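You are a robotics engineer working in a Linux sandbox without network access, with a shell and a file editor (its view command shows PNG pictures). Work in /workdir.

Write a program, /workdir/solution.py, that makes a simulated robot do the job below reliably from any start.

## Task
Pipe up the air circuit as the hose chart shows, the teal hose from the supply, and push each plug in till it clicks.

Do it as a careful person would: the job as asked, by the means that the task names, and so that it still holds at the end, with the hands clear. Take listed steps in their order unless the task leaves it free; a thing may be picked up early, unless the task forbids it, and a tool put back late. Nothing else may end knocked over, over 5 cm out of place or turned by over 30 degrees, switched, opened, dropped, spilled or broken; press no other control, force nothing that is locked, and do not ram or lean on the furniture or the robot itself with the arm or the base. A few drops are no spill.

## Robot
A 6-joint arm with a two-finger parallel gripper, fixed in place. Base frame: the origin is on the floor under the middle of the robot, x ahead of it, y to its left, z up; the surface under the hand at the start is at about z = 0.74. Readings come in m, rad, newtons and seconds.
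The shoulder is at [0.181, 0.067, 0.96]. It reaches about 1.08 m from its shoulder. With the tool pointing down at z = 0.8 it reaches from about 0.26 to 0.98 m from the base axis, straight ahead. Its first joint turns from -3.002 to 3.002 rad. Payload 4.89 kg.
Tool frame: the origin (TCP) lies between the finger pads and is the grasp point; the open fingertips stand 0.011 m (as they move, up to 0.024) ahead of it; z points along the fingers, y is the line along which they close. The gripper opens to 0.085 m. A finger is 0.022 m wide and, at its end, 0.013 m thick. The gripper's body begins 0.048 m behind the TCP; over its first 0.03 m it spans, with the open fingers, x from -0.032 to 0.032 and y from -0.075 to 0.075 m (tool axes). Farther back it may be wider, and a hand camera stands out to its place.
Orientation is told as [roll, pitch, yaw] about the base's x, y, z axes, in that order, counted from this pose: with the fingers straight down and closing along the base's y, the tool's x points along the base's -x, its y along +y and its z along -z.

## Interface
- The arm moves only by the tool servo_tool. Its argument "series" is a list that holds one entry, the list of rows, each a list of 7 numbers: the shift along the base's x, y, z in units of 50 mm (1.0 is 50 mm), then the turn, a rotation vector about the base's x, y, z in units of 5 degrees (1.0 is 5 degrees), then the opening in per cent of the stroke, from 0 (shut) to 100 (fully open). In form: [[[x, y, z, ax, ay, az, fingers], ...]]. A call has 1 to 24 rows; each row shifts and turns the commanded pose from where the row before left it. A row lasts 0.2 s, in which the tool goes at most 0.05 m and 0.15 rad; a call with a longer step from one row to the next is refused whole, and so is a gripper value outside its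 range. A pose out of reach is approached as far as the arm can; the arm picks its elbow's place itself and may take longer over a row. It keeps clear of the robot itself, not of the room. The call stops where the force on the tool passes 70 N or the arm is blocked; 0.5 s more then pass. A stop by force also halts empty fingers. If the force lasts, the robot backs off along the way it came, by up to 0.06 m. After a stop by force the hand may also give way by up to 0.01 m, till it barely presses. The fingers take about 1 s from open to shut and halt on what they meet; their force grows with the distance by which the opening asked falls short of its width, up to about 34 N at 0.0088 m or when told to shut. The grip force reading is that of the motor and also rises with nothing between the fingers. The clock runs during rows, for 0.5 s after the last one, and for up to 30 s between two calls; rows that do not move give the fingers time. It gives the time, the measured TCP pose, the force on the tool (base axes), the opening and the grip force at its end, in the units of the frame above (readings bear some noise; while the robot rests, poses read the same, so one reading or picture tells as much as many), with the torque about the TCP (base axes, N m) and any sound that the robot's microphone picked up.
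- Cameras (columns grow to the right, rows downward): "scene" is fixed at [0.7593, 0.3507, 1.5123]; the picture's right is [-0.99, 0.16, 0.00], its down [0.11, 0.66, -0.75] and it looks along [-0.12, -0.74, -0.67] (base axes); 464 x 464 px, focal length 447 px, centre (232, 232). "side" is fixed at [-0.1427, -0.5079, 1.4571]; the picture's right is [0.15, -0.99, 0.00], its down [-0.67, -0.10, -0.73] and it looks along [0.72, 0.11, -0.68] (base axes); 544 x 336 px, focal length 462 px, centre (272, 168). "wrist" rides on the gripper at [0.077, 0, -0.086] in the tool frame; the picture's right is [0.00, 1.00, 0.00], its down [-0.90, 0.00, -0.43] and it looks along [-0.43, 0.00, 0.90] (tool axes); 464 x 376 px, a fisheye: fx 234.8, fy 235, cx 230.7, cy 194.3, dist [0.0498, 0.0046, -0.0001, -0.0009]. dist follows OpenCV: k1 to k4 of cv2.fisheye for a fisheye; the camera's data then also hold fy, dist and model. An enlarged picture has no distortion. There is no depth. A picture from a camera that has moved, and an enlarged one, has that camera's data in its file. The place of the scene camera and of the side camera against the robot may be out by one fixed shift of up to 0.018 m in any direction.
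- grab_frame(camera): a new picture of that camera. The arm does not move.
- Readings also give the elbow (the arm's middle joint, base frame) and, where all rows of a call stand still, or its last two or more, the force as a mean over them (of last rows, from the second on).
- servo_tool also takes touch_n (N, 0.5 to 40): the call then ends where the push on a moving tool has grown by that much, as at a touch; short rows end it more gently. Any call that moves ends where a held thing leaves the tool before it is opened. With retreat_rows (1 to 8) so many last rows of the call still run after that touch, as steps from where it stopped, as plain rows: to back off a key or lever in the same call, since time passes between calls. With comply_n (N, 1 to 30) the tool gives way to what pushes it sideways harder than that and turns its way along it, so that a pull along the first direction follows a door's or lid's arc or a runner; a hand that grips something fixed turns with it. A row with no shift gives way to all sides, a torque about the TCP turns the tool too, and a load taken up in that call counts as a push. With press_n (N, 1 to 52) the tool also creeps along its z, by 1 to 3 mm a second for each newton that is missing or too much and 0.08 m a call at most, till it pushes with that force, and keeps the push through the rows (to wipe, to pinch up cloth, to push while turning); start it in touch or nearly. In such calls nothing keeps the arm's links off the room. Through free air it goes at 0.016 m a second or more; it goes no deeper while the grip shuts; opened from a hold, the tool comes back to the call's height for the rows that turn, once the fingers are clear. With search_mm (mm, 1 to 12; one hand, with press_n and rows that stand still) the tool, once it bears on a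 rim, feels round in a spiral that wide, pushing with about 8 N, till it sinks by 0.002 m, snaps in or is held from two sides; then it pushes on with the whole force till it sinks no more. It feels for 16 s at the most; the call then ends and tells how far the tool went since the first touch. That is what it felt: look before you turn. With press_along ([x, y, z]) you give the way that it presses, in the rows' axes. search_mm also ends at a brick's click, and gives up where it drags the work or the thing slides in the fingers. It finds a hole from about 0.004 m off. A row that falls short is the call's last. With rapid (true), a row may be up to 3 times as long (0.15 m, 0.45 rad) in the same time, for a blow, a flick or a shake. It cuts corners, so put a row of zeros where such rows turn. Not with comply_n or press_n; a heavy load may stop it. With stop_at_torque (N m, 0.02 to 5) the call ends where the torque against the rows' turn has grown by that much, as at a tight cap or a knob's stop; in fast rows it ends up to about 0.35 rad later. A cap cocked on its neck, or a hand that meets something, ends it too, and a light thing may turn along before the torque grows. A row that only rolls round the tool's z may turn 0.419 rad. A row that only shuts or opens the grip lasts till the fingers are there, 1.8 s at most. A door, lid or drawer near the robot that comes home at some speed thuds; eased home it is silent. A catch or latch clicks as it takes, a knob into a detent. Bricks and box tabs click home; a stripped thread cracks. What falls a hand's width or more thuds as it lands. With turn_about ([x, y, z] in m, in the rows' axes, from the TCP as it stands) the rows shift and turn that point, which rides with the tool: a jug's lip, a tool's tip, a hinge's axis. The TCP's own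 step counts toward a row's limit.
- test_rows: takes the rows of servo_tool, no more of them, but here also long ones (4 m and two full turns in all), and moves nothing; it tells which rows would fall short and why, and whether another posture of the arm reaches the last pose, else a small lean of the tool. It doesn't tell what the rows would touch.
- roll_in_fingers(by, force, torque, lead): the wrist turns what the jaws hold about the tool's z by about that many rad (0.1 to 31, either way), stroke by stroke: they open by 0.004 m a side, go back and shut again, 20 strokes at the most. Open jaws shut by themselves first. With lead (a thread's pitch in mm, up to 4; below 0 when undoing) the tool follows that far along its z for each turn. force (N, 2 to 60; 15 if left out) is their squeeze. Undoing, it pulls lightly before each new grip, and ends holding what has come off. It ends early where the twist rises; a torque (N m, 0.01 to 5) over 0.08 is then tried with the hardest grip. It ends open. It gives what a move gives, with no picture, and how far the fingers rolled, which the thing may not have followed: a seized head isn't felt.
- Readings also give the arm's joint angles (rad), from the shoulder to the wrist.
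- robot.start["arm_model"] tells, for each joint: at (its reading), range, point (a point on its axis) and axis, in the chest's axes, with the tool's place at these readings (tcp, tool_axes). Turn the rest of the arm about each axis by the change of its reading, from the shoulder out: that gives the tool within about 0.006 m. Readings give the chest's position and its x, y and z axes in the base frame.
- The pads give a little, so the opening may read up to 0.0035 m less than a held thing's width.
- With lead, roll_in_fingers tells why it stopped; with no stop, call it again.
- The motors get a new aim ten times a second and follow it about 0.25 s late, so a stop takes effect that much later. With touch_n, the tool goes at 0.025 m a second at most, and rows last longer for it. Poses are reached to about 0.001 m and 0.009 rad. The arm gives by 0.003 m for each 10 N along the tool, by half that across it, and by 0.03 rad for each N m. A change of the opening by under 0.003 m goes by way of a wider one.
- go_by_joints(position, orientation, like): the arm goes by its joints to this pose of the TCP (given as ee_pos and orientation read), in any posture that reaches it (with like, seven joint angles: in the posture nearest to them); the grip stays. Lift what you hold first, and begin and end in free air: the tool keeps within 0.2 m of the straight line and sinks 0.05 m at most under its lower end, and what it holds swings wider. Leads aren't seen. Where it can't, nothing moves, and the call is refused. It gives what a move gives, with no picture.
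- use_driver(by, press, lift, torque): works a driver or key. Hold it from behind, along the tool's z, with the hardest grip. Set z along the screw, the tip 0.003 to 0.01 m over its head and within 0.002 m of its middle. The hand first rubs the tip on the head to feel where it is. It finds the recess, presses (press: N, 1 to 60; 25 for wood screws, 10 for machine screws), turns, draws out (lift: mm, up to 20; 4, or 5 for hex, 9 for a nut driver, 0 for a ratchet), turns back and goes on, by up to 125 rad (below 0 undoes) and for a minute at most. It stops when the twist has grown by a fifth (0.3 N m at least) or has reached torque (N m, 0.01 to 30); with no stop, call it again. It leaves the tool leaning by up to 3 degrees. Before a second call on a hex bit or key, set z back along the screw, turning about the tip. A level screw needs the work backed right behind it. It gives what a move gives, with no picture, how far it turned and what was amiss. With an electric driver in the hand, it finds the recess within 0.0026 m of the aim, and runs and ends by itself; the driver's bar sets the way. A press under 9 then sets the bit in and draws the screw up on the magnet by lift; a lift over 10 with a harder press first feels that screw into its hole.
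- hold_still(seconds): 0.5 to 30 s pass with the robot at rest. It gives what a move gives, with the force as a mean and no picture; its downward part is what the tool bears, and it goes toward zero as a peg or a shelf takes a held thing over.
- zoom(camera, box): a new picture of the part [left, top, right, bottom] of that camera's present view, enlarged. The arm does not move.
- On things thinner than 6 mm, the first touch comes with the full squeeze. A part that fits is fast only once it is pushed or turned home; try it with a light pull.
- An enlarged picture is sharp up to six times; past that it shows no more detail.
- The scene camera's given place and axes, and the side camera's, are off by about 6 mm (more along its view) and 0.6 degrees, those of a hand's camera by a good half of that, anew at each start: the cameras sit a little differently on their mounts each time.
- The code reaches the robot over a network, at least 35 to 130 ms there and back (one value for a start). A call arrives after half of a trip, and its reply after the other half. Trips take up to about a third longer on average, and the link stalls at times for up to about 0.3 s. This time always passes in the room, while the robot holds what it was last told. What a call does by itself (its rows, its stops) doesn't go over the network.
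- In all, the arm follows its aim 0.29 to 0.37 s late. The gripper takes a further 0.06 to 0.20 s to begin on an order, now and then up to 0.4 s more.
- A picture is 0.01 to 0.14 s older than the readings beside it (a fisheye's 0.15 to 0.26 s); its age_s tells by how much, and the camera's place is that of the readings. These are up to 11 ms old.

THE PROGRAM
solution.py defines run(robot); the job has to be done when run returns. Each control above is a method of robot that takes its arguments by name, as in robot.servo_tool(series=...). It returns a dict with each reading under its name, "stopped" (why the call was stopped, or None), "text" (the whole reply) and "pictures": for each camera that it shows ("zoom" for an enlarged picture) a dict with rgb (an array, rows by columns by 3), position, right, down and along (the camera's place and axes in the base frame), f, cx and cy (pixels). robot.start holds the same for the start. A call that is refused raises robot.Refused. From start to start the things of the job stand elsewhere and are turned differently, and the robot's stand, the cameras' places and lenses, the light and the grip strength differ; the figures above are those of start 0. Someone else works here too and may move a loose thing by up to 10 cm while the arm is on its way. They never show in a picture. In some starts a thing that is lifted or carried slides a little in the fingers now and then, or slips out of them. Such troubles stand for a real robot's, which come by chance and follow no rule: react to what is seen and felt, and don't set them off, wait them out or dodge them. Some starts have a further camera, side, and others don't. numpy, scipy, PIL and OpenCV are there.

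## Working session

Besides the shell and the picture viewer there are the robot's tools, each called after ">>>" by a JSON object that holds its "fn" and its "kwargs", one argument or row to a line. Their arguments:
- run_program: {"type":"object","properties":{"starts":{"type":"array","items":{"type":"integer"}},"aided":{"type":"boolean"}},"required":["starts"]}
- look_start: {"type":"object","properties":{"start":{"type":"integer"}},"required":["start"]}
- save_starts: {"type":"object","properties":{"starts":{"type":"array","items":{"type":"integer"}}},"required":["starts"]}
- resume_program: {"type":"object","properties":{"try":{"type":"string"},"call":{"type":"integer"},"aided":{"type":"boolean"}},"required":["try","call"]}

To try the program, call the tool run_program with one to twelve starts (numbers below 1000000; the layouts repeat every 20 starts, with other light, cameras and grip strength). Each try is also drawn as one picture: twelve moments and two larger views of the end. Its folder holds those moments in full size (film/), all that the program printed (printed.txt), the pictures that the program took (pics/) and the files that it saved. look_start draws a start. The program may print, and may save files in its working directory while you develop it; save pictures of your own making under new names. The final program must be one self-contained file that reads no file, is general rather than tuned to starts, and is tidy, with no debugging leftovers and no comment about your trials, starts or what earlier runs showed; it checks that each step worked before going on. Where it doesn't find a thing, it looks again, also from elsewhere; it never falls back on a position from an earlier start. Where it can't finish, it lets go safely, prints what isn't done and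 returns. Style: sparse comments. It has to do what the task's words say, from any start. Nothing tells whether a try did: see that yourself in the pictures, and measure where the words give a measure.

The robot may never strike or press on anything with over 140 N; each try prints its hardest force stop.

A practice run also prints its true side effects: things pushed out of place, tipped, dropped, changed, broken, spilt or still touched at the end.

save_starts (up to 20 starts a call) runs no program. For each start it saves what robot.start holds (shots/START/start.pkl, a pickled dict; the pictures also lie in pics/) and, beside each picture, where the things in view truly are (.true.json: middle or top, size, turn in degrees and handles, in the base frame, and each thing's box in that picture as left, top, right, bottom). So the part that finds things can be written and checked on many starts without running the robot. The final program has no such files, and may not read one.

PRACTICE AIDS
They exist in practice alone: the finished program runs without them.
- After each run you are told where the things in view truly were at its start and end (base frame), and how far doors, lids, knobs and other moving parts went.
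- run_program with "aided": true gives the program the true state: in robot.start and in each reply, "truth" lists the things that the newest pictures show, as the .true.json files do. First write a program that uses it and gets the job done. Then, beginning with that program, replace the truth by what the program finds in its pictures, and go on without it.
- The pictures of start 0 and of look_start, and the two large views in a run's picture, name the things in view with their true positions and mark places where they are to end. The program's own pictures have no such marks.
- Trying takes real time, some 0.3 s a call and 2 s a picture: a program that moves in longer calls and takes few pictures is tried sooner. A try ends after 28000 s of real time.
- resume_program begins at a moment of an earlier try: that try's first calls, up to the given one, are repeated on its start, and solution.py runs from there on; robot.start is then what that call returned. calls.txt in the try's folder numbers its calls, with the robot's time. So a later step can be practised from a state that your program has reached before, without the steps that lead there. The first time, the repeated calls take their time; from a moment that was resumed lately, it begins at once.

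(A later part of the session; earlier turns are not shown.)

```bash
cd /workdir; cat dev/p7_job.py; cat dev/dbg.py
```

```text
# ---------------------------------------------------------------- seeing

ZONES = [(0.36, -0.03), (-0.36, -0.03), (0.0, 0.02), (0.58, 0.0), (-0.58, 0.0), (-0.4, -0.3), (0.4, -0.3)]


class Scout:
    """Moves the hand about safely and keeps what its camera has shown of the place."""

    def __init__(self, robot):
        self.arm = Arm(robot)
        self.scene = View(robot.start["pictures"]["scene"])
        self.rng = np.random.default_rng(0)
        self.space = self.plan = self.grey = self.held = None
        self.links, self.loose, self.seated, self.setbacks = [], [], {}, 0

    def whim(self, size, count=None):
        """Noise that grows with each setback, so that a retry does not repeat the same choice."""
        return size * min(self.setbacks, 4) * self.rng.normal(size=count)

    def travel(self, p, R, load=None, room=0.02, rest=1, touch_n=None, **pace):
        arm = self.arm
        opening = SHUT if self.held else max(arm.opening, arm.width)
        poses, short = self.space.route(arm.aim_p, arm.aim_R, p, R, opening, load, room, **pace)
        say("route", short) if short else None
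        if short > 0.012:
            raise NoWay("no free way for the hand")
        touch_n = touch_n or (6 if short > 0.002 else None)
        self.go(poses, rest, **({"touch_n": touch_n} if touch_n else {}))

    def go(self, poses, rest=1, **options):
        if not self.arm.follow(poses, rest, **options):
            raise Trouble("the move was cut short (%s)" % (self.arm.stopped or "out of reach").split(";")[0])

    def picture(self, target, radius):
        view = self.arm.zoom(target, radius)
        if self.grey is not None:
            view.maps = colour_maps(view, self.grey)
        return view

    def look(self, target, radius, distance, aways, costs, side=None):
        """A picture from the cheapest of these directions that the hand can take safely."""
        arm = self.arm
        opening = STROKE if radius > 0.4 * distance else arm.opening
        costs = costs + self.whim(0.2, len(aways))
        options = [(looking_pose(target, away, distance, heading(a)), cost) for away, cost in zip(aways, costs) for a in AZIMUTHS[::3]]
        p, R = stacked([pose for pose, _ in options])
        q, _, margin = arm.kin.solve(np.vstack([arm.p, p]), np.vstack([[arm.R], R]))
        cost = np.array([c for _, c in options]) + 0.2 * norm(q[1:] - q[0]) + 9 * (margin[1:] < 0.15)
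        cost += 0.6 * np.maximum(R[:, 2, 0], 0) if side is None else -0.5 * R[:, :, 0] @ side
        batches = (b[self.space.gaps(p[b], R[b], opening) > 0.025] for b in np.array_split(np.argsort(cost), len(cost) // 40 + 1))
        for k in itertools.islice((fine[0] for fine in batches if len(fine)), 4):
            with contextlib.suppress(NoWay):
                self.travel(p[k], R[k], rest=3 * (opening == arm.opening))
                if opening != arm.opening:
                    arm.set_opening(opening)
                return self.picture(target, radius)
        raise Trouble("no place to look from")

    def look_from(self, target, radius, distance, away, side=None, earlier=()):
        aways = np.array([away] + [a for a in directions(200) if a[2] > 0.4])
        costs = 4 * np.arccos(np.clip(aways @ away, -1, 1))
        for view in earlier:
            costs += 25 * np.maximum(aways @ unit(view.at - target) - 0.85, 0)
        return self.look(target, radius, distance, aways, costs, side)

    def look_across(self, plug, target, radius, distance, earlier, side=None):
        """A side view of a plug, from well apart from the earlier views."""
        aways = np.array([a for a in directions(400) if a[2] > 0.35])
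        costs = 3 * np.maximum(np.abs(aways @ plug.way) - 0.55, 0) - 0.2 * aways @ self.board.front
        for view in earlier:
            costs += 4 * np.maximum(np.abs(aways @ unit(view.at - target)) - 0.65, 0)
        for spot in (plug.centre + 0.008 * plug.way, plug.tail, target):
            costs += 0.7 * ~self.space.sight_is_free(spot, target + distance * aways, ("own hose", "target"))
        return self.look(target, radius, distance, aways, costs, side)

    def find_board(self):
        arm = self.arm
        aim = self.scene.on_level([self.scene.cx, self.scene.cy], 0.74 + SOCKET_HEIGHT)
        arm.move(at_height(arm.p, max(arm.p[2], 1.12)), rest=0)
        for shift in [0 * UP] + [0.22 * heading(a) for a in np.arange(0, 6, 1.05)]:
            p, R = looking_pose(aim + shift, UP, 0.42, -flat(aim + shift))
            if arm.kin.solve(p[None], R[None])[2][0] > 0.05:
                arm.follow(arm.kin.between(arm.aim_p, arm.aim_R, p, R, True), 2)
                view = self.picture(aim + shift, 0.3)
                board = spot_board(view, aim + shift)
                if board:
                    return board, view
        raise Trouble("the board was not found")

    def settle_on(self, board):
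        self.board, self.space = board, Space(self.arm.kin, board)
        self.plan = Planner(self.space)

    def survey(self):
        board, overview = self.find_board()
        self.settle_on(board)
        front = azimuth(board.front)
        views = [overview]
        for target, radius, distance, az, elevation in [((0.06, -0.04, 0), 0.11, 0.22, -0.9, 0.9), ((0.0, 0.0, 0), 0.07, 0.18, 0, 0.55),
                                                        ((-0.03, -0.04, 0), 0.11, 0.22, 0.9, 0.9), ((0, -0.28, 0.03), 0.29, 0.5, 0, 0.8)]:
            views.append(self.look_from(board.place(target), radius, distance, bearing(front + az, elevation)))
        self.arm.mount[6:] = reading_offset(views)
        board, self.arm.mount, _ = calibrate(views, board, self.arm.mount)
        self.settle_on(board)
        self.grey = table_grey(overview, board)
        for view in views:
            view.maps = colour_maps(view, self.grey)
        links, self.space.things["chart"], chart = self.study_chart(views[-1])
        self.table = Table(board)
        known = [chart, board.place(box_corners([PLATE[0] - 0.02, PLATE[2] - 0.02, -SOCKET_HEIGHT], [PLATE[1] + 0.02, PLATE[3], 0]))]
        self.table.note(overview, known)
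        for zone in ZONES[:2]:
            self.table.note(self.scan(board.place([*zone, 0])), known)
        self.space.things["bulky"] = self.table.bulky_things()
        for plug in [p for p in self.loose if not p.mate]:
            self.scan(plug.hose.mean(0))
        # The back row comes first, before other hoses stand in its way, and the air supply last.
        self.links = sorted(links, key=lambda k: ("AIR" in k, SOCKETS[k[0]][1] + SOCKETS[k[1]][1], -SOCKETS[k[0]][0]))

    def study_chart(self, view):
        for u in (-0.15, 0.15, None):
            try:
                return read_chart(view, self.board)
            except Trouble:
                if u is None:
                    raise
            view = self.look_from(self.board.place((u, -0.28, 0.03)), 0.3, 0.5, bearing(azimuth(self.board.front), 0.7))

    def is_seated(self, plug, views):
        """Whether a plug that was found lines up with a seated one in all these views."""
        return any(all(norm(np.cross(unit(plug.centre - v.at), s.centre - v.at)) < 0.012 for v in views) for s in self.seated.values())

    def scan(self, place):
        """Looks down on a part of the table and renews the list of the hoses lying there."""
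        middle = at_height(place, self.board.table + PLUG_RADIUS)
        view = self.look_from(middle, 0.29, 0.48, UP, self.board.front)
        ways = np.array([heading(a) for a in np.arange(0, 2 * np.pi, 0.12)])
        plugs = find_plugs([view], lattice(middle, (0.33, 0.33, 0), 0.002), ways, HOSE_CHANNELS, 10)
        found = with_hoses([view], [p for p in plugs if self.board.off_plate(p.centre) > 0 and not self.is_seated(p, [view])])
        self.renew_loose(found, lambda p: view.inside(view.project(p.hose), 10).all())
        say("scan", *found)
        return view

    def search_round(self, place, radius=0.2):
        """Looks from three sides, which shows hoses that do not lie flat."""
        middle = at_height(place, self.board.table + 0.03)
        open_side = azimuth(place - self.board.middle + 0.25 * self.board.front)
        views = []
        for az, elevation in ((0, 1.45), (-1.0, 0.85), (1.0, 0.85)):
            views.append(self.look_from(middle, radius, 0.1 + 1.4 * radius, bearing(open_side + az, elevation), earlier=views))
        found = with_hoses(views, [self.resting(p) for p in self.plugs_near(views, middle, (radius, radius, 0.06), HOSE_CHANNELS, 8)])
        self.renew_loose(found, lambda p: False)
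        say("search", *found)

    def plugs_near(self, views, centre, half, colours, most):
        places = lattice(centre, half, max(0.002, (np.prod(half) / 1.2e5) ** (1 / 3)))
        places = places[places[:, 2] > self.board.table + 0.003]
        for seat in self.seated.values():
            places = places[norm(places - seat.tail) > 0.011]
        return [p for p in find_plugs(views, places, directions(300), colours, most) if not self.is_seated(p, views)]

    def renew_loose(self, found, was_in_view):
        def is_found(plug):
            return any(p.colour == plug.colour and norm(flat(plug.centre - p.centre)) < 0.03 and p.way @ plug.way > 0.5 for p in found)
        self.loose = found + [p for p in self.loose if not was_in_view(p) and not is_found(p)]
        self.note_loose()

    def note_loose(self, target=None, give=0.0):
        """Puts the loose hoses among the obstacles; a plug that is to be taken is listed apart."""
        cloud = np.vstack([balls([], 0)] + [hose_balls(p, give) for p in self.loose])
        own = np.zeros(len(cloud), bool)
        if target:
            own = norm(cloud[:, None, :3] - np.vstack([plug_balls(target)[:, :3], target.hose[:5]])).min(1) < 0.004
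        self.space.things.update(loose=cloud[~own], target=cloud[own])

    def forget(self, plug):
        self.loose = [p for p in self.loose if p is not plug and p is not plug.mate]
        self.note_loose()

    def resting(self, plug):
        """A plug that lies on the table gets its exact height."""
        low = self.board.table + PLUG_RADIUS
        if plug.centre[2] < low + 0.0015 and abs(plug.way[2]) < 0.12:
            return Plug(at_height(plug.centre, low), unit(flat(plug.way)), plug.colour, plug.score)
        return plug

    def locate(self, plug):
        """Measures a loose plug in space with one more picture. Gives the plug and that picture."""
        self.note_loose(plug)
        view = self.look_across(plug, plug.centre, 0.06, 0.2, plug.views[:1], flat(plug.way))
        views = [*plug.views, view]
        for found in (lambda: [refine_plug(views, plug)], lambda: self.plugs_near(views, plug.centre + 0.02 * UP, (0.03,) * 3, [plug.colour], 2)):
            for better in map(self.resting, found()):
                fits = match_plug(views, better.centre[None], better.way[None], plug.colour, 1.5)[:, 0]
                say("locate", plug, better, fits)
                if fits[-1] > 0.9 and fits.mean() > 0.9:
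                    better.hose, better.mate, better.views = plug.hose - plug.tail + better.tail, plug.mate, [view]
                    self.loose[self.loose.index(plug)] = better
                    if plug.mate:
                        plug.mate.mate = better
                    return better
        raise Trouble("the plug is not where it was seen")

    def free_end(self, anchor, guess):
        """The other plug of a hose that has one end in a socket, if it shows; the hose as seen from the socket; the views."""
        near, views = guess is not None, []
        for count in range(3, 7):
            extent = np.vstack([guess.hose, guess.tip, anchor.tail]) if near else anchor.tail + 0.16 * directions(20)
            middle = (extent.min(0) + extent.max(0)) / 2
            radius = max(norm(extent - middle).max() + 0.025, 0.12)
            while len(views) < count:
                views.append(self.look_across(guess or anchor, middle, radius, 0.16 + radius, views))
            line = trace_hose(views, anchor, [])[0]
            traced = len(line) * HOSE_STEP > HOSE_LENGTH
            regions = [(guess.tail, (0.05, 0.05, 0.04))] if near else [(anchor.centre, (0.19, 0.19, 0.08))]
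            if traced and not (near and norm(line[-1] - guess.tail) < 0.025):
                regions.append((line[-1], (0.025,) * 3))
            rated = []
            for plug in [p for region in regions for p in self.plugs_near(views, *region, [anchor.colour], 3)]:
                own, reached = trace_hose(views, plug, [anchor])
                cost, plug.hose = reached.get(anchor, (30, np.vstack([own[:30], line[30::-1]])))
                fits = match_plug(views, plug.centre[None], plug.way[None], plug.colour, 1.5)[:, 0]
                plug.views = [v for v, fit in zip(views, fits) if fit > 0.85][-3:]
                say("free end", guess, plug, cost, fits, traced)
                if reached or count > 3 and plug.score > 1.1 and all(norm(plug.centre - p.centre) > 0.02 for p in self.loose):
                    rated.append((plug.score - 0.02 * cost, plug))
            best = max(rated, key=lambda r: r[0], default=(0, None))[1]
            if best and len(best.views) > 1 and best.score > 0.9:
                return best, best.hose[::-1], views
            near = bool(best) or traced
            if near:
                way = unit(line[-1] - line[-4])
                guess = best or Plug(line[-1] + TAIL * way, way, hose=line[::-1])
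        return None, line, views

    def hanging_mate(self, bend, hang):
        """Checks the mate that hangs from the upright plug in the hand: its angle from the wrist, and its pose turned back by that."""
        plug, wrist = self.held_plug(), azimuth(-self.arm.R[:, 2])
        expected = hang.turned(wrist + bend, plug.centre)
        view = self.picture(plug.tip - 0.01 * UP, 0.11)
        places = lattice((plug.centre + expected.tail) / 2 - 0.015 * UP, (0.075, 0.075, 0.054), 0.003)
        places = places[norm(np.cross(unit(places - view.at), plug.tail - view.at)) > 0.016]
        mates = [p for p in find_plugs([view], places, directions(300)[180:], [plug.colour], 4, 1.15) if not self.is_seated(p, [view])]
        mate = max(mates, key=lambda p: p.score - 5 * norm(p.centre - expected.centre), default=expected)
        say("hangs", *[1000 * (p.centre - plug.centre) @ frame(UP, heading(wrist)) for p in (expected, mate)], mate.way, mate.score)
        az = azimuth((mate.centre - plug.centre) * hang.centre[0] / 0.05 + 0.02 * heading(wrist + bend))
        back = turn(-UP * az)
        return wrapped(az - wrist), hang.drawn_to(back @ (mate.centre - plug.centre), back @ mate.way)

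    def held_plug(self):
        arm = self.arm
        return Plug(arm.p + arm.R @ self.held.centre, arm.R @ self.held.way, self.held.colour)

    def inspect(self):
        """Looks at every plug that has clicked and strikes off those that are not fully home."""
        middle, front = self.board.middle + 0.02 * UP, azimuth(self.board.front)
        views = [self.look_from(middle, 0.16, 0.34, bearing(front + az, 0.65)) for az in (0.55, -0.55)]
        for name, seat in list(self.seated.items()):
            home, closer = self.shows_home(views, seat), []
            while not home and len(closer) < 3:
                closer.append(self.look_across(seat, seat.centre, 0.05, 0.22, closer))
                home = self.shows_home(closer, seat)
            if not home:
                print("The plug at %s is not home." % name)
                del self.seated[name]
        for link in self.links:
            self.note_link(link)

    def shows_home(self, views, seat):
        heights = np.arange(-0.004, 0.012, 0.0005)
        fits = match_plug(views, seat.centre + np.outer(heights, UP), np.tile(-UP, (len(heights), 1)), seat.colour, 1.5)
        say("home", seat, fits.max(1), 1000 * heights[fits.argmax(1)])
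        return fits.max() > 0.9 and heights[fits.max(0).argmax()] < 0.0022

    def note_link(self, link):
        ends = [self.seated[name] for name in link[:2] if name in self.seated]
        cloud = [balls([], 0)] + [plug_balls(end) for end in ends]
        if len(ends) == 2:
            cloud.append(balls(arch(*ends), HOSE_RADIUS))
        self.space.things["link " + link[0]] = np.vstack(cloud)

# ---------------------------------------------------------------- DEBUG
import pickle as _pk, time as _tm, sys as _sys, io as _io, zlib as _zl, base64 as _b64, re as _re, traceback as _tb
_LOG, _TRACE, _EXTRA, _SNAPS = [], [], {}, {}
_RESUME = None
def _where():
    f = _sys._getframe(); names = []
    while f:
        if isinstance(f.f_locals.get('self'), Scout): names.append(f.f_code.co_name)
        f = f.f_back
    return '/'.join(n for n in names[::-1] if n not in ('pipe_up', 'picture', 'step', '_s', 'go', 'look', 'look_from'))
def _fmt(a):
    if isinstance(a, Plug):
        job = _EXTRA.get('job')
        if a.centre[2] > 0.5 and job is not None:
            return '<%s %s %s s%.2f%s>' % ((a.colour or '-')[0], np.round(job.board.local(a.centre) * 1000, 1), np.round(a.way @ job.board.axes, 2), a.score, ' m' if a.mate else '')
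        return '<held %s t%.1f s%.2f>' % (np.round(a.centre[::2] * 1000, 1), np.degrees(np.arctan2(a.way[0], a.way[2])), a.score)
    if isinstance(a, (np.ndarray, float, np.floating)): return str(np.round(a, 4 if np.abs(a).max() < 0.1 else 2))
    return str(a)[:200]
def say(*a):
    _TRACE.append('   ## ' + _re.sub(' +', ' ', ' '.join(_fmt(x) for x in a)))
_print = print
def print(*a):
    say('PRINT', *a); _print(*a)
class _Spy:
    def __init__(s, robot):
        s._r = robot; s.start = robot.start; s.Refused = robot.Refused; s.truth = robot.start.get('truth'); s.n = 0; s.clock = 0
    def __getattr__(s, name):
        fn = getattr(s._r, name)
        def call(**kw):
            r = fn(**kw); s.n += 1
            if r.get('truth'): s.truth = r['truth']
            if 'clock' in r:
                s.clock = r['clock']
                extra = [l[:130] for l in r['text'].split('\n') if not l.startswith(('clock','ee_pos','orientation','force:','moment','gripper_width','finger_force','joint','elbow','chest','mean force'))]
                _TRACE.append('%d t%.1f %s p%s o%s F%s w%.4f %s %s' % (s.n, r['clock'], _where(), r['ee_pos'], r['orientation'], r.get('mean force', r['force']), r['gripper_width'], [k[0] + str(v) for k, v in kw.items() if k not in ('series', 'press_along')] or '', extra or ''))
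            return r
        return call
class _P(_pk.Pickler):
    def persistent_id(s, o):
        if isinstance(o, type) and globals().get(o.__name__) is o and o.__module__ == Plug.__module__: return o.__name__
        if isinstance(o, _Spy): return 'robot'
        if isinstance(o, np.ndarray) and o.ndim == 3 and o.shape[2] == 6 and o.shape[0] > 100: return 'maps'
        if isinstance(o, np.ndarray) and o.ndim == 3 and o.dtype == np.uint8: return ('img', cv2.imencode('.jpg', o, [1, 97])[1].tobytes())
def _dump(job):
    b = _io.BytesIO(); _P(b, 4).dump(job); return _zl.compress(b.getvalue())
def _load(blob, robot):
    class U(_pk.Unpickler):
        def persistent_load(s, k):
            return robot if k == 'robot' else None if k == 'maps' else cv2.imdecode(np.frombuffer(k[1], np.uint8), 1) if isinstance(k, tuple) else globals()[k]
    job = U(_io.BytesIO(_zl.decompress(blob))).load()
    for p in job.loose + [q.mate for q in job.loose if q.mate] + [x for x in [job.landed] if x]:
        for v in p.views: v.maps = colour_maps(v, job.grey)
    return job
_zoom = Arm.zoom
def _z(self, target, radius):
    v = _zoom(self, target, radius)
    job = _EXTRA.get('job')
    d = dict(v.__dict__); d.update(tag=_where(), truth=self.robot.truth, target=target, mount=self.mount.copy(), call=self.robot.n,
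        held=None if not job.held else (job.held.centre, job.held.way, job.held.colour), seated=list(job.seated))
    d['rgb'] = cv2.imencode('.png', v.rgb)[1]
    _TRACE.append('%d   picture %d %s' % (self.robot.n, len(_LOG), d['tag']))
    _LOG.append(d)
    return v
Arm.zoom = _z
_init = Fitter.__init__
def _i(self, robot):
    _EXTRA['job'] = self
    if _RESUME:
        old = _load(_b64.b64decode(_RESUME[1]), robot); robot.n = _RESUME[0]
        self.__dict__.update(old.__dict__)
    else: _init(self, robot)
Fitter.__init__ = _i
_step = Fitter.step
def _s(self):
    if not self.links: self.survey()
    if self.links:
        _SNAPS[self.arm.robot.n] = _dump(self); say('STEP at call', self.arm.robot.n, list(self.seated))
    try:
        return _step(self)
    except Trouble:
        if self.links: _SNAPS[-self.arm.robot.n] = _dump(self)
        raise
Fitter.step = _s
_run = run
def run(robot):
    np.set_printoptions(suppress=True, linewidth=200)
    spy = _Spy(robot); t0 = _tm.time()
    try:
        _run(spy)
    finally:
        job = _EXTRA.pop('job')
        if hasattr(job, 'board'): _EXTRA.update(origin=job.board.origin, yaw=job.board.yaw, mount=job.arm.mount, grey=job.grey, things=job.space.things)
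        _pk.dump(dict(views=_LOG, extra=_EXTRA, snaps=_SNAPS), open('log.pkl', 'wb'))
        open('trace.txt', 'w').write('\n'.join(_TRACE) + '\n')
        _print('real %.0f s, cpu %.0f s, pics %d, seated %d' % (_tm.time() - t0, _tm.process_time(), len(_LOG), len(job.seated)))
```

```bash
cd /workdir; cat dev/p3_plugs.py dev/p4_space.py
```

```text
# ---------------------------------------------------------------- plugs and hoses in pictures

PLUG_RADIUS, BODY, TIP, TAIL = 0.0075, 0.013, 0.026, 0.019
HOSE_RADIUS, HOSE_LENGTH, HOSE_STEP = 0.003, 0.288, 0.005
LIGHT, DARK, WARM, YELLOW, TEAL, COOL = range(6)
HOSE_CHANNELS = {"yellow": (YELLOW, WARM), "teal": (TEAL, COOL)}


class Plug:
    """Middle of the black body, direction of the tip, and the hose as far as it is known."""

    def __init__(self, centre, way, colour=None, score=0.0, hose=None):
        self.centre, self.way, self.colour, self.score = centre, way, colour, score
        self.tip, self.tail = centre + TIP * way, centre - TAIL * way
        self.hose = self.tail - np.outer(np.arange(0, 0.03, HOSE_STEP), way) if hose is None else hose
        self.mate, self.views = None, []

    def side(self):
        """The direction across the plug that its hose curls to."""
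        return frame(self.way, self.hose[len(self.hose) * 3 // 4] - self.tail + 1e-6)[:, 0]

    def bend(self, wrist):
        """Angle from the wrist to that side, anticlockwise once the plug points down."""
        return np.arctan2(np.cross(self.side(), wrist) @ self.way, self.side() @ frame(self.way, wrist)[:, 0])

    def turned(self, angle, origin=0):
        R = turn(UP * angle)
        return Plug(origin + R @ self.centre, R @ self.way, self.colour, hose=origin + self.hose @ R.T)

    def drawn_to(self, centre, way=None):
        """The plug at another place, its hose following less and less toward the other end."""
        plug = Plug(centre, self.way if way is None else way, self.colour)
        plug.hose = self.hose + np.outer(np.linspace(1, 0, len(self.hose)), plug.tail - self.tail)
        return plug


def ramp(x, low, high):
    return np.clip((x - low) / (high - low), 0, 1)


def colour_maps(view, grey):
    """Channels of a picture, with the table's grey as the white point."""
    c = view.rgb.astype(np.float32) / np.float32(grey)
    r, g, b, top = c[..., 0], c[..., 1], c[..., 2], c.max(-1)
    warm = (np.minimum(r, 1.3 * g) - b) / (top + 0.15)
    cool = (np.minimum(g, b) - r) / (top + 0.1) * ramp(g / (b + 0.02), 0.6, 0.72)
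    yellow, teal = ramp(warm, 0.18, 0.42), ramp(cool, 0.12, 0.32)
    yellow = np.maximum(yellow, cv2.dilate(yellow, np.ones((5, 5))) * ramp(top, 1.15, 1.4) * ramp(warm, 0.0, 0.08))
    dark = ramp(top, 0.62, 0.42) * (1 - np.maximum(yellow, teal))
    return np.dstack([np.log(c.mean(-1) + 0.25), dark, np.maximum(warm, 0), yellow, teal, np.maximum(cool, 0)])


def plug_probes(colour, gap):
    """Weighted sample points on a plug: along, across, toward the camera as seen from behind
    and from ahead, channel, weight. Edges are pairs of points that far (mm) to either side."""
    hue, tint = HOSE_CHANNELS[colour]
    areas, edges = [], []

    def edge(s, a, behind, ahead, ds, da, channel, weight):
        for k in (1, -1):
            edges.append((s + k * gap * ds, a + k * gap * da, behind, ahead, channel, k * weight))
    for side in (1, -1):
        for s in (-10, -5, 0, 5, 10):
            areas.append((s, 4.5 * side, 6, 6, DARK, 0.025))
            edge(s, 7.45 * side, 0, 0, 0, side, LIGHT, 0.04)
        for s in (-15, -17.5):
            areas.append((s, 3 * side, 5, 5, YELLOW, 0.06))
            edge(s, 5.9 * side, 0, 0, 0, side, WARM, -0.05)
        for s in (-22, -25, -28):
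            areas += [(s, side, 3, 3, hue, 0.04), (s, 7 * side, 0, 0, hue, -0.03)]
            edge(s, 3 * side, 0, 0, 0, side, tint, -0.05)
        for s in (16, 20):
            areas.append((s, side, 3, 3, DARK, -0.03))
        areas.append((0, 4 * side, 6, 6, YELLOW, -0.05))
        edge(12.9, 1.5 * side, 6.6, 3.2, 1, 0, LIGHT, 0.05)
        edge(12.8, 5.2 * side, 4.6, -4.6, 1, 0, LIGHT, 0.04)
        for a in (1, 3.5):
            edge(-13, a * side, 5.5 - a / 3, 6.8 - a / 4, -1, 0, WARM, 0.07)
    return np.array(areas), np.array(edges)


def probe_values(view, centres, ways, probes):
    sight = unit(view.at - centres)
    across = unit(np.cross(ways, sight))
    toward = np.cross(across, ways)
    lift = np.where(1000 * np.sum((view.at - centres) * ways, 1)[:, None] < probes[:, 0], probes[:, 2], probes[:, 3])
    P = centres[:, None] + 0.001 * (probes[:, :1] * ways[:, None] + probes[:, 1:2] * across[:, None] + lift[..., None] * toward[:, None])
    return sample(view.maps, view.project(P), probes[:, 4].astype(int)) * probes[:, 5]


def match_plug(views, centres, ways, colour, gap):
    """How well each view shows a plug at each of these poses."""
    probes = np.vstack(plug_probes(colour, gap))
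    return np.array([probe_values(v, centres, ways, probes).sum(1) for v in views])


def outline_probes():
    """Points on a plug's outline as in plug_probes, with the normal and the sign of the step in light, if known."""
    rows = [(s, 3.43, 0, 0, 0, 1, 0) for s in (15.5, 16.3, 17.1, 17.9, 18.7, 19.5, 23, 23.8)]
    rows += [(26.2, 0.7, 2, -2, 1, 0, 0), (25.4, 3.05, 0, 0, 0.6, 0.8, 0), (-18.8, 4.2, -3, 3, -1, 0, 0), (-18.8, 1.2, 2.8, 5.2, -1, 0, 0)]
    rows += [(13, a, np.sqrt(6.6 ** 2 - a * a), np.sqrt(3.43 ** 2 - a * a), 1, 0, 1) for a in (0.5, 1.5, 2.5)]
    rows += [(13, a, np.sqrt(6.6 ** 2 - a * a), -np.sqrt(6.6 ** 2 - a * a), 1, 0, 1) for a in (4.3, 5.3)]
    rows += [(-13.45, a, np.sqrt(5.8 ** 2 - a * a), np.sqrt(5.4 ** 2 - a * a), -1, 0, 1) for a in (0.8, 2.2, 3.6)]
    rows += [(s, 2.98, 0, 0, 0, 1, 0) for s in (-20.3, -21.3)] + [(12.6, 7.05, 0, 0, 0.7, 0.7, 1), (-12.6, 6.85, 0, 0, -0.7, 0.7, 1)]
    rows += [(s, 7.35, 0, 0, 0, 1, 1) for s in (3, 5, 7, 9, 11)]
    return np.array([np.multiply(row, [1, side, 1, 1, 1, side, 1]) for row in rows for side in (1, -1)])


def match_held(view, centres, ways, colour, gap):
    """How well a close view shows the outline of a plug, given in the tool frame, where the pads leave it clear."""
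    rim = outline_probes()
    P = centres[:, None] + 0.001 * rim[:, :1] * ways[:, None]
    clear = (np.abs(rim[:, 1]) < 7.2) | (np.cross(P - CAMERA_AT, [PAD_HALF, 0, PAD_END] - CAMERA_AT)[..., 1] > 0)
    centres, ways = view.tool_p + centres @ view.tool_R.T, ways @ view.tool_R.T
    outer, inner = (probe_values(view, centres, ways, np.column_stack([rim[:, :2] + k * rim[:, 4:6], rim[:, 2:4], [(LIGHT, 1)] * len(rim)]))
                    for k in (gap, -gap))
    step = np.where(rim[:, 6], outer - inner, np.abs(outer - inner))
    areas = plug_probes(colour, gap)[0]
    return 0.03 * np.sum(clear * step / np.sqrt(np.abs(step) + 0.03), 1) + probe_values(view, centres, ways, areas).sum(1)


def agreed(values):
    """Mean over the views, the worst of them counting less: something may stand in the way there."""
    weights = np.clip(np.arange(len(values)) + 2 - len(values) / 2, 0, 1)
    return np.tensordot(weights / weights.sum(), np.sort(values, 0), 1)


def maximise(score, spread, rounds=10, count=160):
    """Cross-entropy search round zero."""
    rng = np.random.default_rng(0)
    mean, cov = np.zeros(len(spread)), np.diag(np.square(spread))
    for _ in range(rounds):
        x = rng.multivariate_normal(mean, cov, count)
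        best = x[np.argsort(-score(x))[:count // 8]]
        cov = 0.75 * (best - mean).T @ (best - mean) / len(best) + 0.25 * cov
        mean = best.mean(0)
    return mean


def refine_plug(views, plug, shift=0.002, tilt=0.15):
    """Best fit near a plug's pose. One that lies level in a single view keeps its height."""
    free = np.array([1, 1, len(views) > 1 or plug.way[2] != 0], float)
    pixel = 1000 * min(v.depth(plug.centre) / v.f for v in views)
    centre, way = plug.centre, plug.way
    for gap, scale in ((max(1.5, pixel), 1.0), (max(0.5, 0.8 * pixel), 0.3)):
        def poses(x):
            return centre + x[..., :3] * free, unit(way + x[..., 3:] * free)

        def score(x):
            return agreed(match_plug(views, *poses(x), plug.colour, gap)) - 2 * (x[:, 3:] @ way) ** 2
        centre, way = poses(maximise(score, scale * np.repeat([shift, tilt], 3)))
    return Plug(centre, way, plug.colour, agreed(match_plug(views, centre[None], way[None], plug.colour, max(1.5, pixel)))[0])


def refine_held(view, held):
    """The plug in the tool frame as a close picture shows it. Depth and tilt show little, so they change reluctantly."""
    slant, sight = np.arctan2(held.way[0], held.way[2]), unit(held.centre - CAMERA_AT)
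    axes = np.array([np.cross([0, 1, 0], sight), sight, [0, 1, 0]])

    def poses(x):
        tilt = slant + x[..., 3]
        return held.centre + x[..., :3] @ axes, np.stack([np.sin(tilt), 0 * tilt, np.cos(tilt)], -1)

    def score(x, gap):
        return match_held(view, *poses(x), held.colour, gap) - 0.2 * np.tanh(norm(x / [0.03, 0.012, 0.01, 0.3]))
    grid = np.array(list(itertools.product(np.arange(-0.014, 0.018, 0.001), np.arange(-0.021, 0.016, 0.003), [0], np.arange(-0.6, 0.7, 0.15))))
    rough, fits = score(grid, 0.9), []
    for _ in range(4):
        x = grid[rough.argmax()]
        rough[norm((grid - x) / [0.004, 0.008, 1, 0.35]) < 1] = -9
        for gap, spread in ((0.5, [0.0007, 0.003, 0.0005, 0.1]), (0.22, [0.0002, 0.0015, 0.0001, 0.05])):
            x = x + maximise(lambda d: score(x + d, gap), spread, 8)
        fits.append(x)
    x = max(fits, key=lambda x: score(x[None], 0.22)[0])
    centre, way = poses(x)
    return Plug(centre * [1, 0, 1], way, held.colour, match_held(view, centre[None], way[None], held.colour, 0.22)[0])


def directions(count):
    k = np.arange(count) + 0.5
    z, a = 1 - 2 * k / count, 2.39996 * k
    return np.column_stack([np.sqrt(1 - z * z) * np.cos(a), np.sqrt(1 - z * z) * np.sin(a), z])


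def find_plugs(views, places, ways, colours, most=6, least=0.62):
    """Plugs whose brass nut lies at one of the places, best first."""
    def seen(P, channel):
        return agreed([sample(v.maps, v.project(P), channel) * v.inside(v.project(P)) for v in views])
    nuts = places[seen(places, YELLOW) > 0.55]
    near_dark = agreed([sample(cv2.dilate(v.maps[..., DARK], np.ones((k, k))), v.project(nuts))
                        for v in views for k in [int(0.016 * v.f / v.depth(places.mean(0))) | 1]])
    nuts = nuts[near_dark > 0.6]
    nuts = nuts[::len(nuts) // 6000 + 1]
    body = seen(nuts[:, None] + 0.009 * ways, DARK) + seen(nuts[:, None] + 0.022 * ways, DARK)
    guesses = []
    for colour in colours:
        rough = body + seen(nuts[:, None] - 0.009 * ways, HOSE_CHANNELS[colour][0])
        order = np.argsort(-rough, axis=None)[:24000 // len(views)]
        i, j = np.unravel_index(order[rough.flat[order] > 1.9], rough.shape)
        centres = nuts[i] + 0.016 * ways[j]
        scores = agreed(match_plug(views, centres, ways[j], colour, 2.0))
        guesses += [(s, c, w, colour) for s, c, w in zip(scores, centres, ways[j]) if s > least - 0.2]
    tried, plugs = [], []
    for _, centre, way, colour in sorted(guesses, key=lambda g: -g[0]):
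        if len(tried) < 2 * most and all(norm(centre - c) > 0.009 for c in tried):
            tried.append(centre)
            plugs.append(refine_plug(views, Plug(centre, way, colour)))
    plugs.sort(key=lambda p: -p.score)
    return [p for k, p in enumerate(plugs) if p.score > least and all(norm(p.centre - q.centre) > 0.011 for q in plugs[:k])][:most]


def trace_hose(views, plug, ends):
    """Follows a hose from its plug. Gives the line, and (cost, line) for each of the ends that it reaches."""
    step, hue = HOSE_STEP, HOSE_CHANNELS[plug.colour][0]
    maps = [np.maximum(v.maps[..., hue], 0.6 * v.maps[..., YELLOW + TEAL - hue]) for v in views]
    if len(views) == 1:
        bends = np.column_stack([np.linspace(-0.6, 0.6, 11), np.zeros(11)])
    else:
        bends = np.array([(0, 0)] + [(r * np.cos(a + 3 * r), r * np.sin(a + 3 * r)) for r in (0.13, 0.29, 0.52) for a in np.arange(6) * np.pi / 3])
    paths, ahead, costs = plug.tail[None, None], -plug.way[None], np.zeros(1)
    line, reached, spread = plug.hose, {}, np.reshape([-0.002, 0, 0.002], (3, 1, 1))
    for k in range(int(1.2 * HOSE_LENGTH / step)):
        left = unit(np.cross(UP + 1e-3 * (len(views) - 1), ahead))
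        ahead = unit(ahead[:, None] + bends[:, :1] * left[:, None] + bends[:, 1:] * np.cross(ahead, left)[:, None]).reshape(-1, 3)
        heads = np.repeat(paths[:, -1], len(bends), 0) + step * ahead
        on = [sample(shown, v.project(heads + spread * unit(np.cross(v.at - heads, ahead)))).mean(0) for v, shown in zip(views, maps)]
        costs = (costs[:, None] + 2 * norm(bends) ** 2).ravel() + min(len(views), 3) ** 0.5 * (1 - np.mean(on, 0))
        order = np.argsort(costs)[:800]
        cells = np.round(np.column_stack([heads[order] / 0.0015, ahead[order] / 0.15]))
        keep = order[np.sort(np.unique(cells, axis=0, return_index=True)[1])[:150]]
        paths = np.concatenate([paths[keep // len(bends)], heads[keep, None]], 1)
        ahead, costs = ahead[keep], costs[keep]
        if costs[0] > 8 + 0.4 * k:
            break
        if costs[0] < 2 + (0.2 if len(views) == 1 else 0.33) * k and k * step < HOSE_LENGTH:
            line = paths[0]
        for end in ends if k * step > 0.85 * HOSE_LENGTH else []:
            total = costs + 10 * (1 - ahead @ end.way) + (norm(paths[:, -1] - end.tail) / 0.003) ** 2
            if total.min() < reached.get(end, (24,))[0]:
                reached[end] = total.min(), paths[total.argmin()]
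    return line, reached


def clearly_seen(views, line, colour):
    """For each point of a line: whether the views leave no doubt that the hose runs there."""
    on = agreed([sample(v.maps, v.project(line), HOSE_CHANNELS[colour][0]) for v in views])
    return ndimage.uniform_filter1d(on, 5) > 0.85


def with_hoses(views, plugs):
    """Those of the plugs that have a hose on them, paired up where both ends show."""
    pairs, kept = [], []
    for plug in plugs:
        plug.views = views
        plug.hose, reached = trace_hose(views, plug, [p for p in plugs if p is not plug and p.colour == plug.colour])
        pairs += [(cost - 20 * (plug.score + end.score), line, plug, end) for end, (cost, line) in reached.items()]

    def is_new(plug, line):
        return plug not in kept and all(np.mean(norm(line[:, None] - p.hose).min(1) < 0.004) < 0.4 for p in kept)
    for _, line, a, b in sorted(pairs, key=lambda pair: pair[0]):
        if is_new(a, line) and is_new(b, line):
            a.mate, b.mate, a.hose, b.hose = b, a, line, line[::-1]
            kept += [a, b]
    for plug in plugs:
        if plug.score > 0.9 and len(plug.hose) > 30 and is_new(plug, plug.hose):
            kept.append(plug)
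    return kept


# ---------------------------------------------------------------- free space

PARTS = [(-0.100, 0.065, -0.015, 0.015, -0.0135), (-0.028, -0.017, -0.030, -0.014, -0.022), (0.017, 0.028, -0.030, -0.014, -0.022),
         (0.042, 0.148, -0.105, -0.075, -0.014), (0.089, 0.101, -0.096, -0.084, -0.001), (-0.129, -0.101, -0.104, -0.076, -0.014),
         (-0.029, -0.001, -0.104, -0.076, -0.014), (-0.178, -0.029, -0.100, -0.080, -0.018), (0.118, 0.152, -0.017, 0.017, -0.014),
         (0.152, 0.172, -0.140, 0.005, -0.022)]
PAD_HALF, PAD_END = 0.011, 0.024
REAR = -0.5


def hand_boxes(opening):
    """The hand's +y half as boxes in the tool frame, the two finger boxes first."""
    h = 500 * opening
    boxes = [(-11, h, -14, 11, h + 6.5, 24), (-11, h, -20, 11, h + 13, 18), (-13, h + 4, -35, 13, h + 31, -18),
             (-19, h / 2, -85, 19, h + 20, -28), (-14, 35, -94, 14, 75, -35), (-32, 0, -100, 32, 42, -48),
             (-54, 0, -120, -30, 17, -84), (-38, 0, -190, 38, 38, -100), (61, 0, -117, 99, 15, -79), (38, 0, -130, 70, 9, -100)]
    return np.array(boxes).reshape(-1, 2, 3) / 1000


def hand_corners(opening):
    return np.array([box_corners(*box) * [1, side, 1] for box in hand_boxes(opening) for side in (1, -1)])


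@functools.lru_cache(maxsize=None)
def hand_field(opening):
    """Distance to the hand on a grid in the tool frame, and the grid's first corner and pitch."""
    low, pitch = np.array([-0.07, 0.0, -0.2], np.float32), 0.002
    P = low + np.float32(pitch) * np.moveaxis(np.indices((93, 46, 121), np.float32), 0, -1)
    return np.min([box_gap(P, *box) for box in np.float32(hand_boxes(opening))], 0), low, pitch


def shell(low, high, pitch):
    axes = [np.linspace(a, b, int(np.ceil((b - a) / pitch)) + 1) for a, b in zip(low, high)]
    P = np.stack(np.meshgrid(*axes), -1).reshape(-1, 3)
    return P[box_gap(P, low - np.array([0, 0, 1]), high) > -1e-6]


def balls(centres, radius):
    return np.column_stack([np.reshape(centres, (-1, 3)), np.full(len(centres), radius)])


def plug_balls(plug):
    return balls(plug.centre + np.outer([-0.014, -0.007, 0, 0.007, 0.013, 0.019], plug.way), PLUG_RADIUS)


def arch(a, b):
    """Rough line of the hose between two plugs: a straight leg at each, and a round bend."""
    s = np.linspace(0, 1, 24)[:, None]
    lead = (a.tail - b.tail) @ (a.way + b.way) / 4

    def curve(leg):
        p, q = a.tail - max(leg + lead, 0) * a.way, b.tail - max(leg - lead, 0) * b.way
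        k = 0.67 * max(norm(p - q), 0.05)
        bend = (1 - s) ** 3 * p + 3 * s * (1 - s) ** 2 * (p - k * a.way) + 3 * s * s * (1 - s) * (q - k * b.way) + s ** 3 * q
        return np.vstack([a.tail, bend, b.tail])
    line = min(map(curve, np.arange(-0.03, 0.13, 0.004)), key=lambda c: abs(norm(np.diff(c, axis=0)).sum() - HOSE_LENGTH))
    run = np.r_[0, np.cumsum(norm(np.diff(line, axis=0)))]
    return np.column_stack([np.interp(np.linspace(0, run[-1], 58), run, x) for x in line.T])


class Space:
    """The things in the room as balls, and how far the hand and the arm keep from them."""

    def __init__(self, kin, board):
        self.kin, self.board = kin, board
        plate = shell(np.array([PLATE[0], PLATE[2], PLATE[4]]), np.array(PLATE[1::2] + PLATE[4:]), 0.007)
        rim = plate[box_gap(plate[:, :2], PLATE[0:4:2], PLATE[1::2]) > -1e-6]
        parts = [shell(np.array([u0, v0, PLATE[4] + 0.007]), np.array([u1, v1, top]), 0.007) for u0, u1, v0, v1, top in PARTS]
        self.things = {name: balls([p - 0.007 * UP], 0.0095) for name, p in board.sockets.items()}
        self.things["board"] = balls(board.place(np.vstack([rim, *parts])), 0.0005)
        self.things["stand"] = balls(at_height(kin.origin, 0) + np.outer(np.arange(0.6, 0.9, 0.08), UP), 0.16)

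    @contextlib.contextmanager
    def supposing(self, more):
        self.things["supposed"] = more
        yield
        del self.things["supposed"]

    def cloud(self, without=()):
        return np.vstack([balls([], 0)] + [b for name, b in self.things.items() if name not in without])

    def height_over_floor(self, P):
        low, high = np.array([PLATE[0], PLATE[2], -1.0]), np.array(PLATE[1::2] + PLATE[4:])
        local = self.board.local(P)
        return np.minimum.reduce([P[..., 2] - self.board.table, box_gap(local, low, high), local[..., 1] - REAR])

    def point_gaps(self, P, without=(), floor=True):
        gaps = self.height_over_floor(P) if floor else np.ones(P.shape[:-1])
        cloud = self.cloud(without)
        for radius in np.unique(cloud[:, 3]):
            tree = cKDTree(cloud[cloud[:, 3] == radius, :3], balanced_tree=False)
            gaps = np.minimum(gaps, tree.query(P, distance_upper_bound=0.12 + radius)[0] - radius)
        return gaps

    def gaps(self, p, R, opening, without=(), load=None, least_margin=0.04):
        """Least clearance at each tool pose, or -1 where the arm cannot take it."""
        _, joints, margin = self.kin.solve(p, R)
        gaps = np.full(len(p), -1.0)
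        able = np.flatnonzero(margin > least_margin)
        if not len(able):
            return gaps
        p, R, joints = p[able], R[able], {k: v[able] for k, v in joints.items()}
        cloud = np.float32(self.cloud(without))
        cloud = cloud[box_gap(cloud[:, :3], p.min(0), p.max(0)) < 0.25 + cloud[:, 3]]
        field, low, pitch = hand_field(round(opening, 3))
        hand = np.empty(len(p))
        for k in range(len(p)):
            local = (cloud[:, :3] - np.float32(p[k])) @ np.float32(R[k])
            local[:, 1] = np.abs(local[:, 1])
            cell = np.rint((local - low) / pitch)
            near = np.clip(cell, 0, np.float32(field.shape) - 1)
            hand[k] = np.min(field[tuple(near.astype(int).T)] + pitch * np.abs(cell - near) @ np.float32([0.7] * 3) - cloud[:, 3], initial=1)
        corners = self.height_over_floor(p[:, None, None] + np.einsum("nij,bcj->nbci", R, hand_corners(opening))).min(2)
        corners[:, :4] = 5 * corners[:, :4] + 0.008
        chain = [p - 0.19 * R[:, :, 2], joints["wrist2"], joints["wrist1"], joints["fore_end"]]
        chain += [joints["fore_end"] + s * (joints["elbow"] - joints["fore_end"]) for s in (0.2, 0.4, 0.6, 0.8, 1)]
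        arm = self.point_gaps(np.stack(chain, 1), ("stand", *without)) - [0.045, 0.066, 0.066, 0.066, 0.05, 0.05, 0.06, 0.07, 0.085]
        gaps[able] = np.minimum.reduce([hand, corners.min(1), arm.min(1) - 0.005])
        if load is not None:
            carried = self.point_gaps(p[:, None] + load[:, :3] @ R.transpose(0, 2, 1), without) - load[:, 3]
            gaps[able] = np.minimum(gaps[able], carried.min(1))
        return gaps

    def sight_is_free(self, target, eyes, without=()):
        steps = np.r_[np.arange(0.012, 0.1, 0.005), np.arange(0.1, 0.2, 0.01)][:, None]
        return self.point_gaps(target + steps * unit(eyes - target)[:, None], without).min(1) > 0.001

    def is_smooth(self, p, R):
        q, _, margin = self.kin.solve(p, R)
        return np.abs(np.diff(q, axis=0)).max() < 0.45 and margin[1:].min() > min(0.03, margin[0] - 0.005)

    def detours(self, p0, R0, p1, R1):
        yield []
        top, halfway = max(p0[2], p1[2]), turn(rotvec_to(R0, R1) / 2) @ R0
        for rise in (0.0, 0.03, 0.07, 0.12, 0.2):
            yield [(at_height((p0 + p1) / 2, top + rise), halfway)]
            for back in (0.0, 0.06):
                yield [(at_height(p0 - back * R0[:, 2], top + rise + back), R0), (at_height(p1 - back * R1[:, 2], top + rise + back), R1)]
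        rng = np.random.default_rng(0)
        for spread in np.linspace(0.02, 0.14, 40):
            shifts = spread * (rng.normal(size=(3, 3)) + 0.7 * UP + 0.5 * self.board.front)
            out, middle, back = (p0 + shifts[0], R0), ((p0 + p1) / 2 + shifts[1], halfway), (p1 + shifts[2], R1)
            yield from ([middle], [out, back], [out, (at_height(middle[0], max(top, self.board.origin[2] + 0.2) + spread), R0), back])

    def route(self, p0, R0, p1, R1, opening, load=None, room=0.02, **pace):
        """Poses of a way that keeps clear of everything, and by how much it falls short of that."""
        ends = self.gaps(np.array([p0, p1]), np.array([R0, R1]), opening, load=load, least_margin=-1)
        best = (-np.inf, None)
        for vias in self.detours(p0, R0, p1, R1):
            stops = [(p0, R0), *vias, (p1, R1)]
            for by_joints in (False, True)[:1 + (norm(rotvec_to(R0, R1)) > 0.8)]:
                poses = [pose for a, b in zip(stops, stops[1:]) for pose in self.kin.between(*a, *b, by_joints, **pace)]
                p, R = (np.array(a) for a in zip((p0, R0), *poses))
                if not self.is_smooth(p, R):
                    continue
                p, R = np.vstack([p[1:], (p[1:] + p[:-1]) / 2]), np.vstack([R[1:], R[1:]])
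                need = np.minimum(room, np.minimum(ends[0] + 0.15 * norm(p - p0), ends[1] + 0.15 * norm(p - p1))) - 0.002
                slack = np.min(self.gaps(p, R, opening, load=load, least_margin=-1) - need)
                if slack >= 0:
                    return poses, 0.0
                best = max(best, (slack, poses), key=lambda b: b[0])
        return best[1], -best[0]
```

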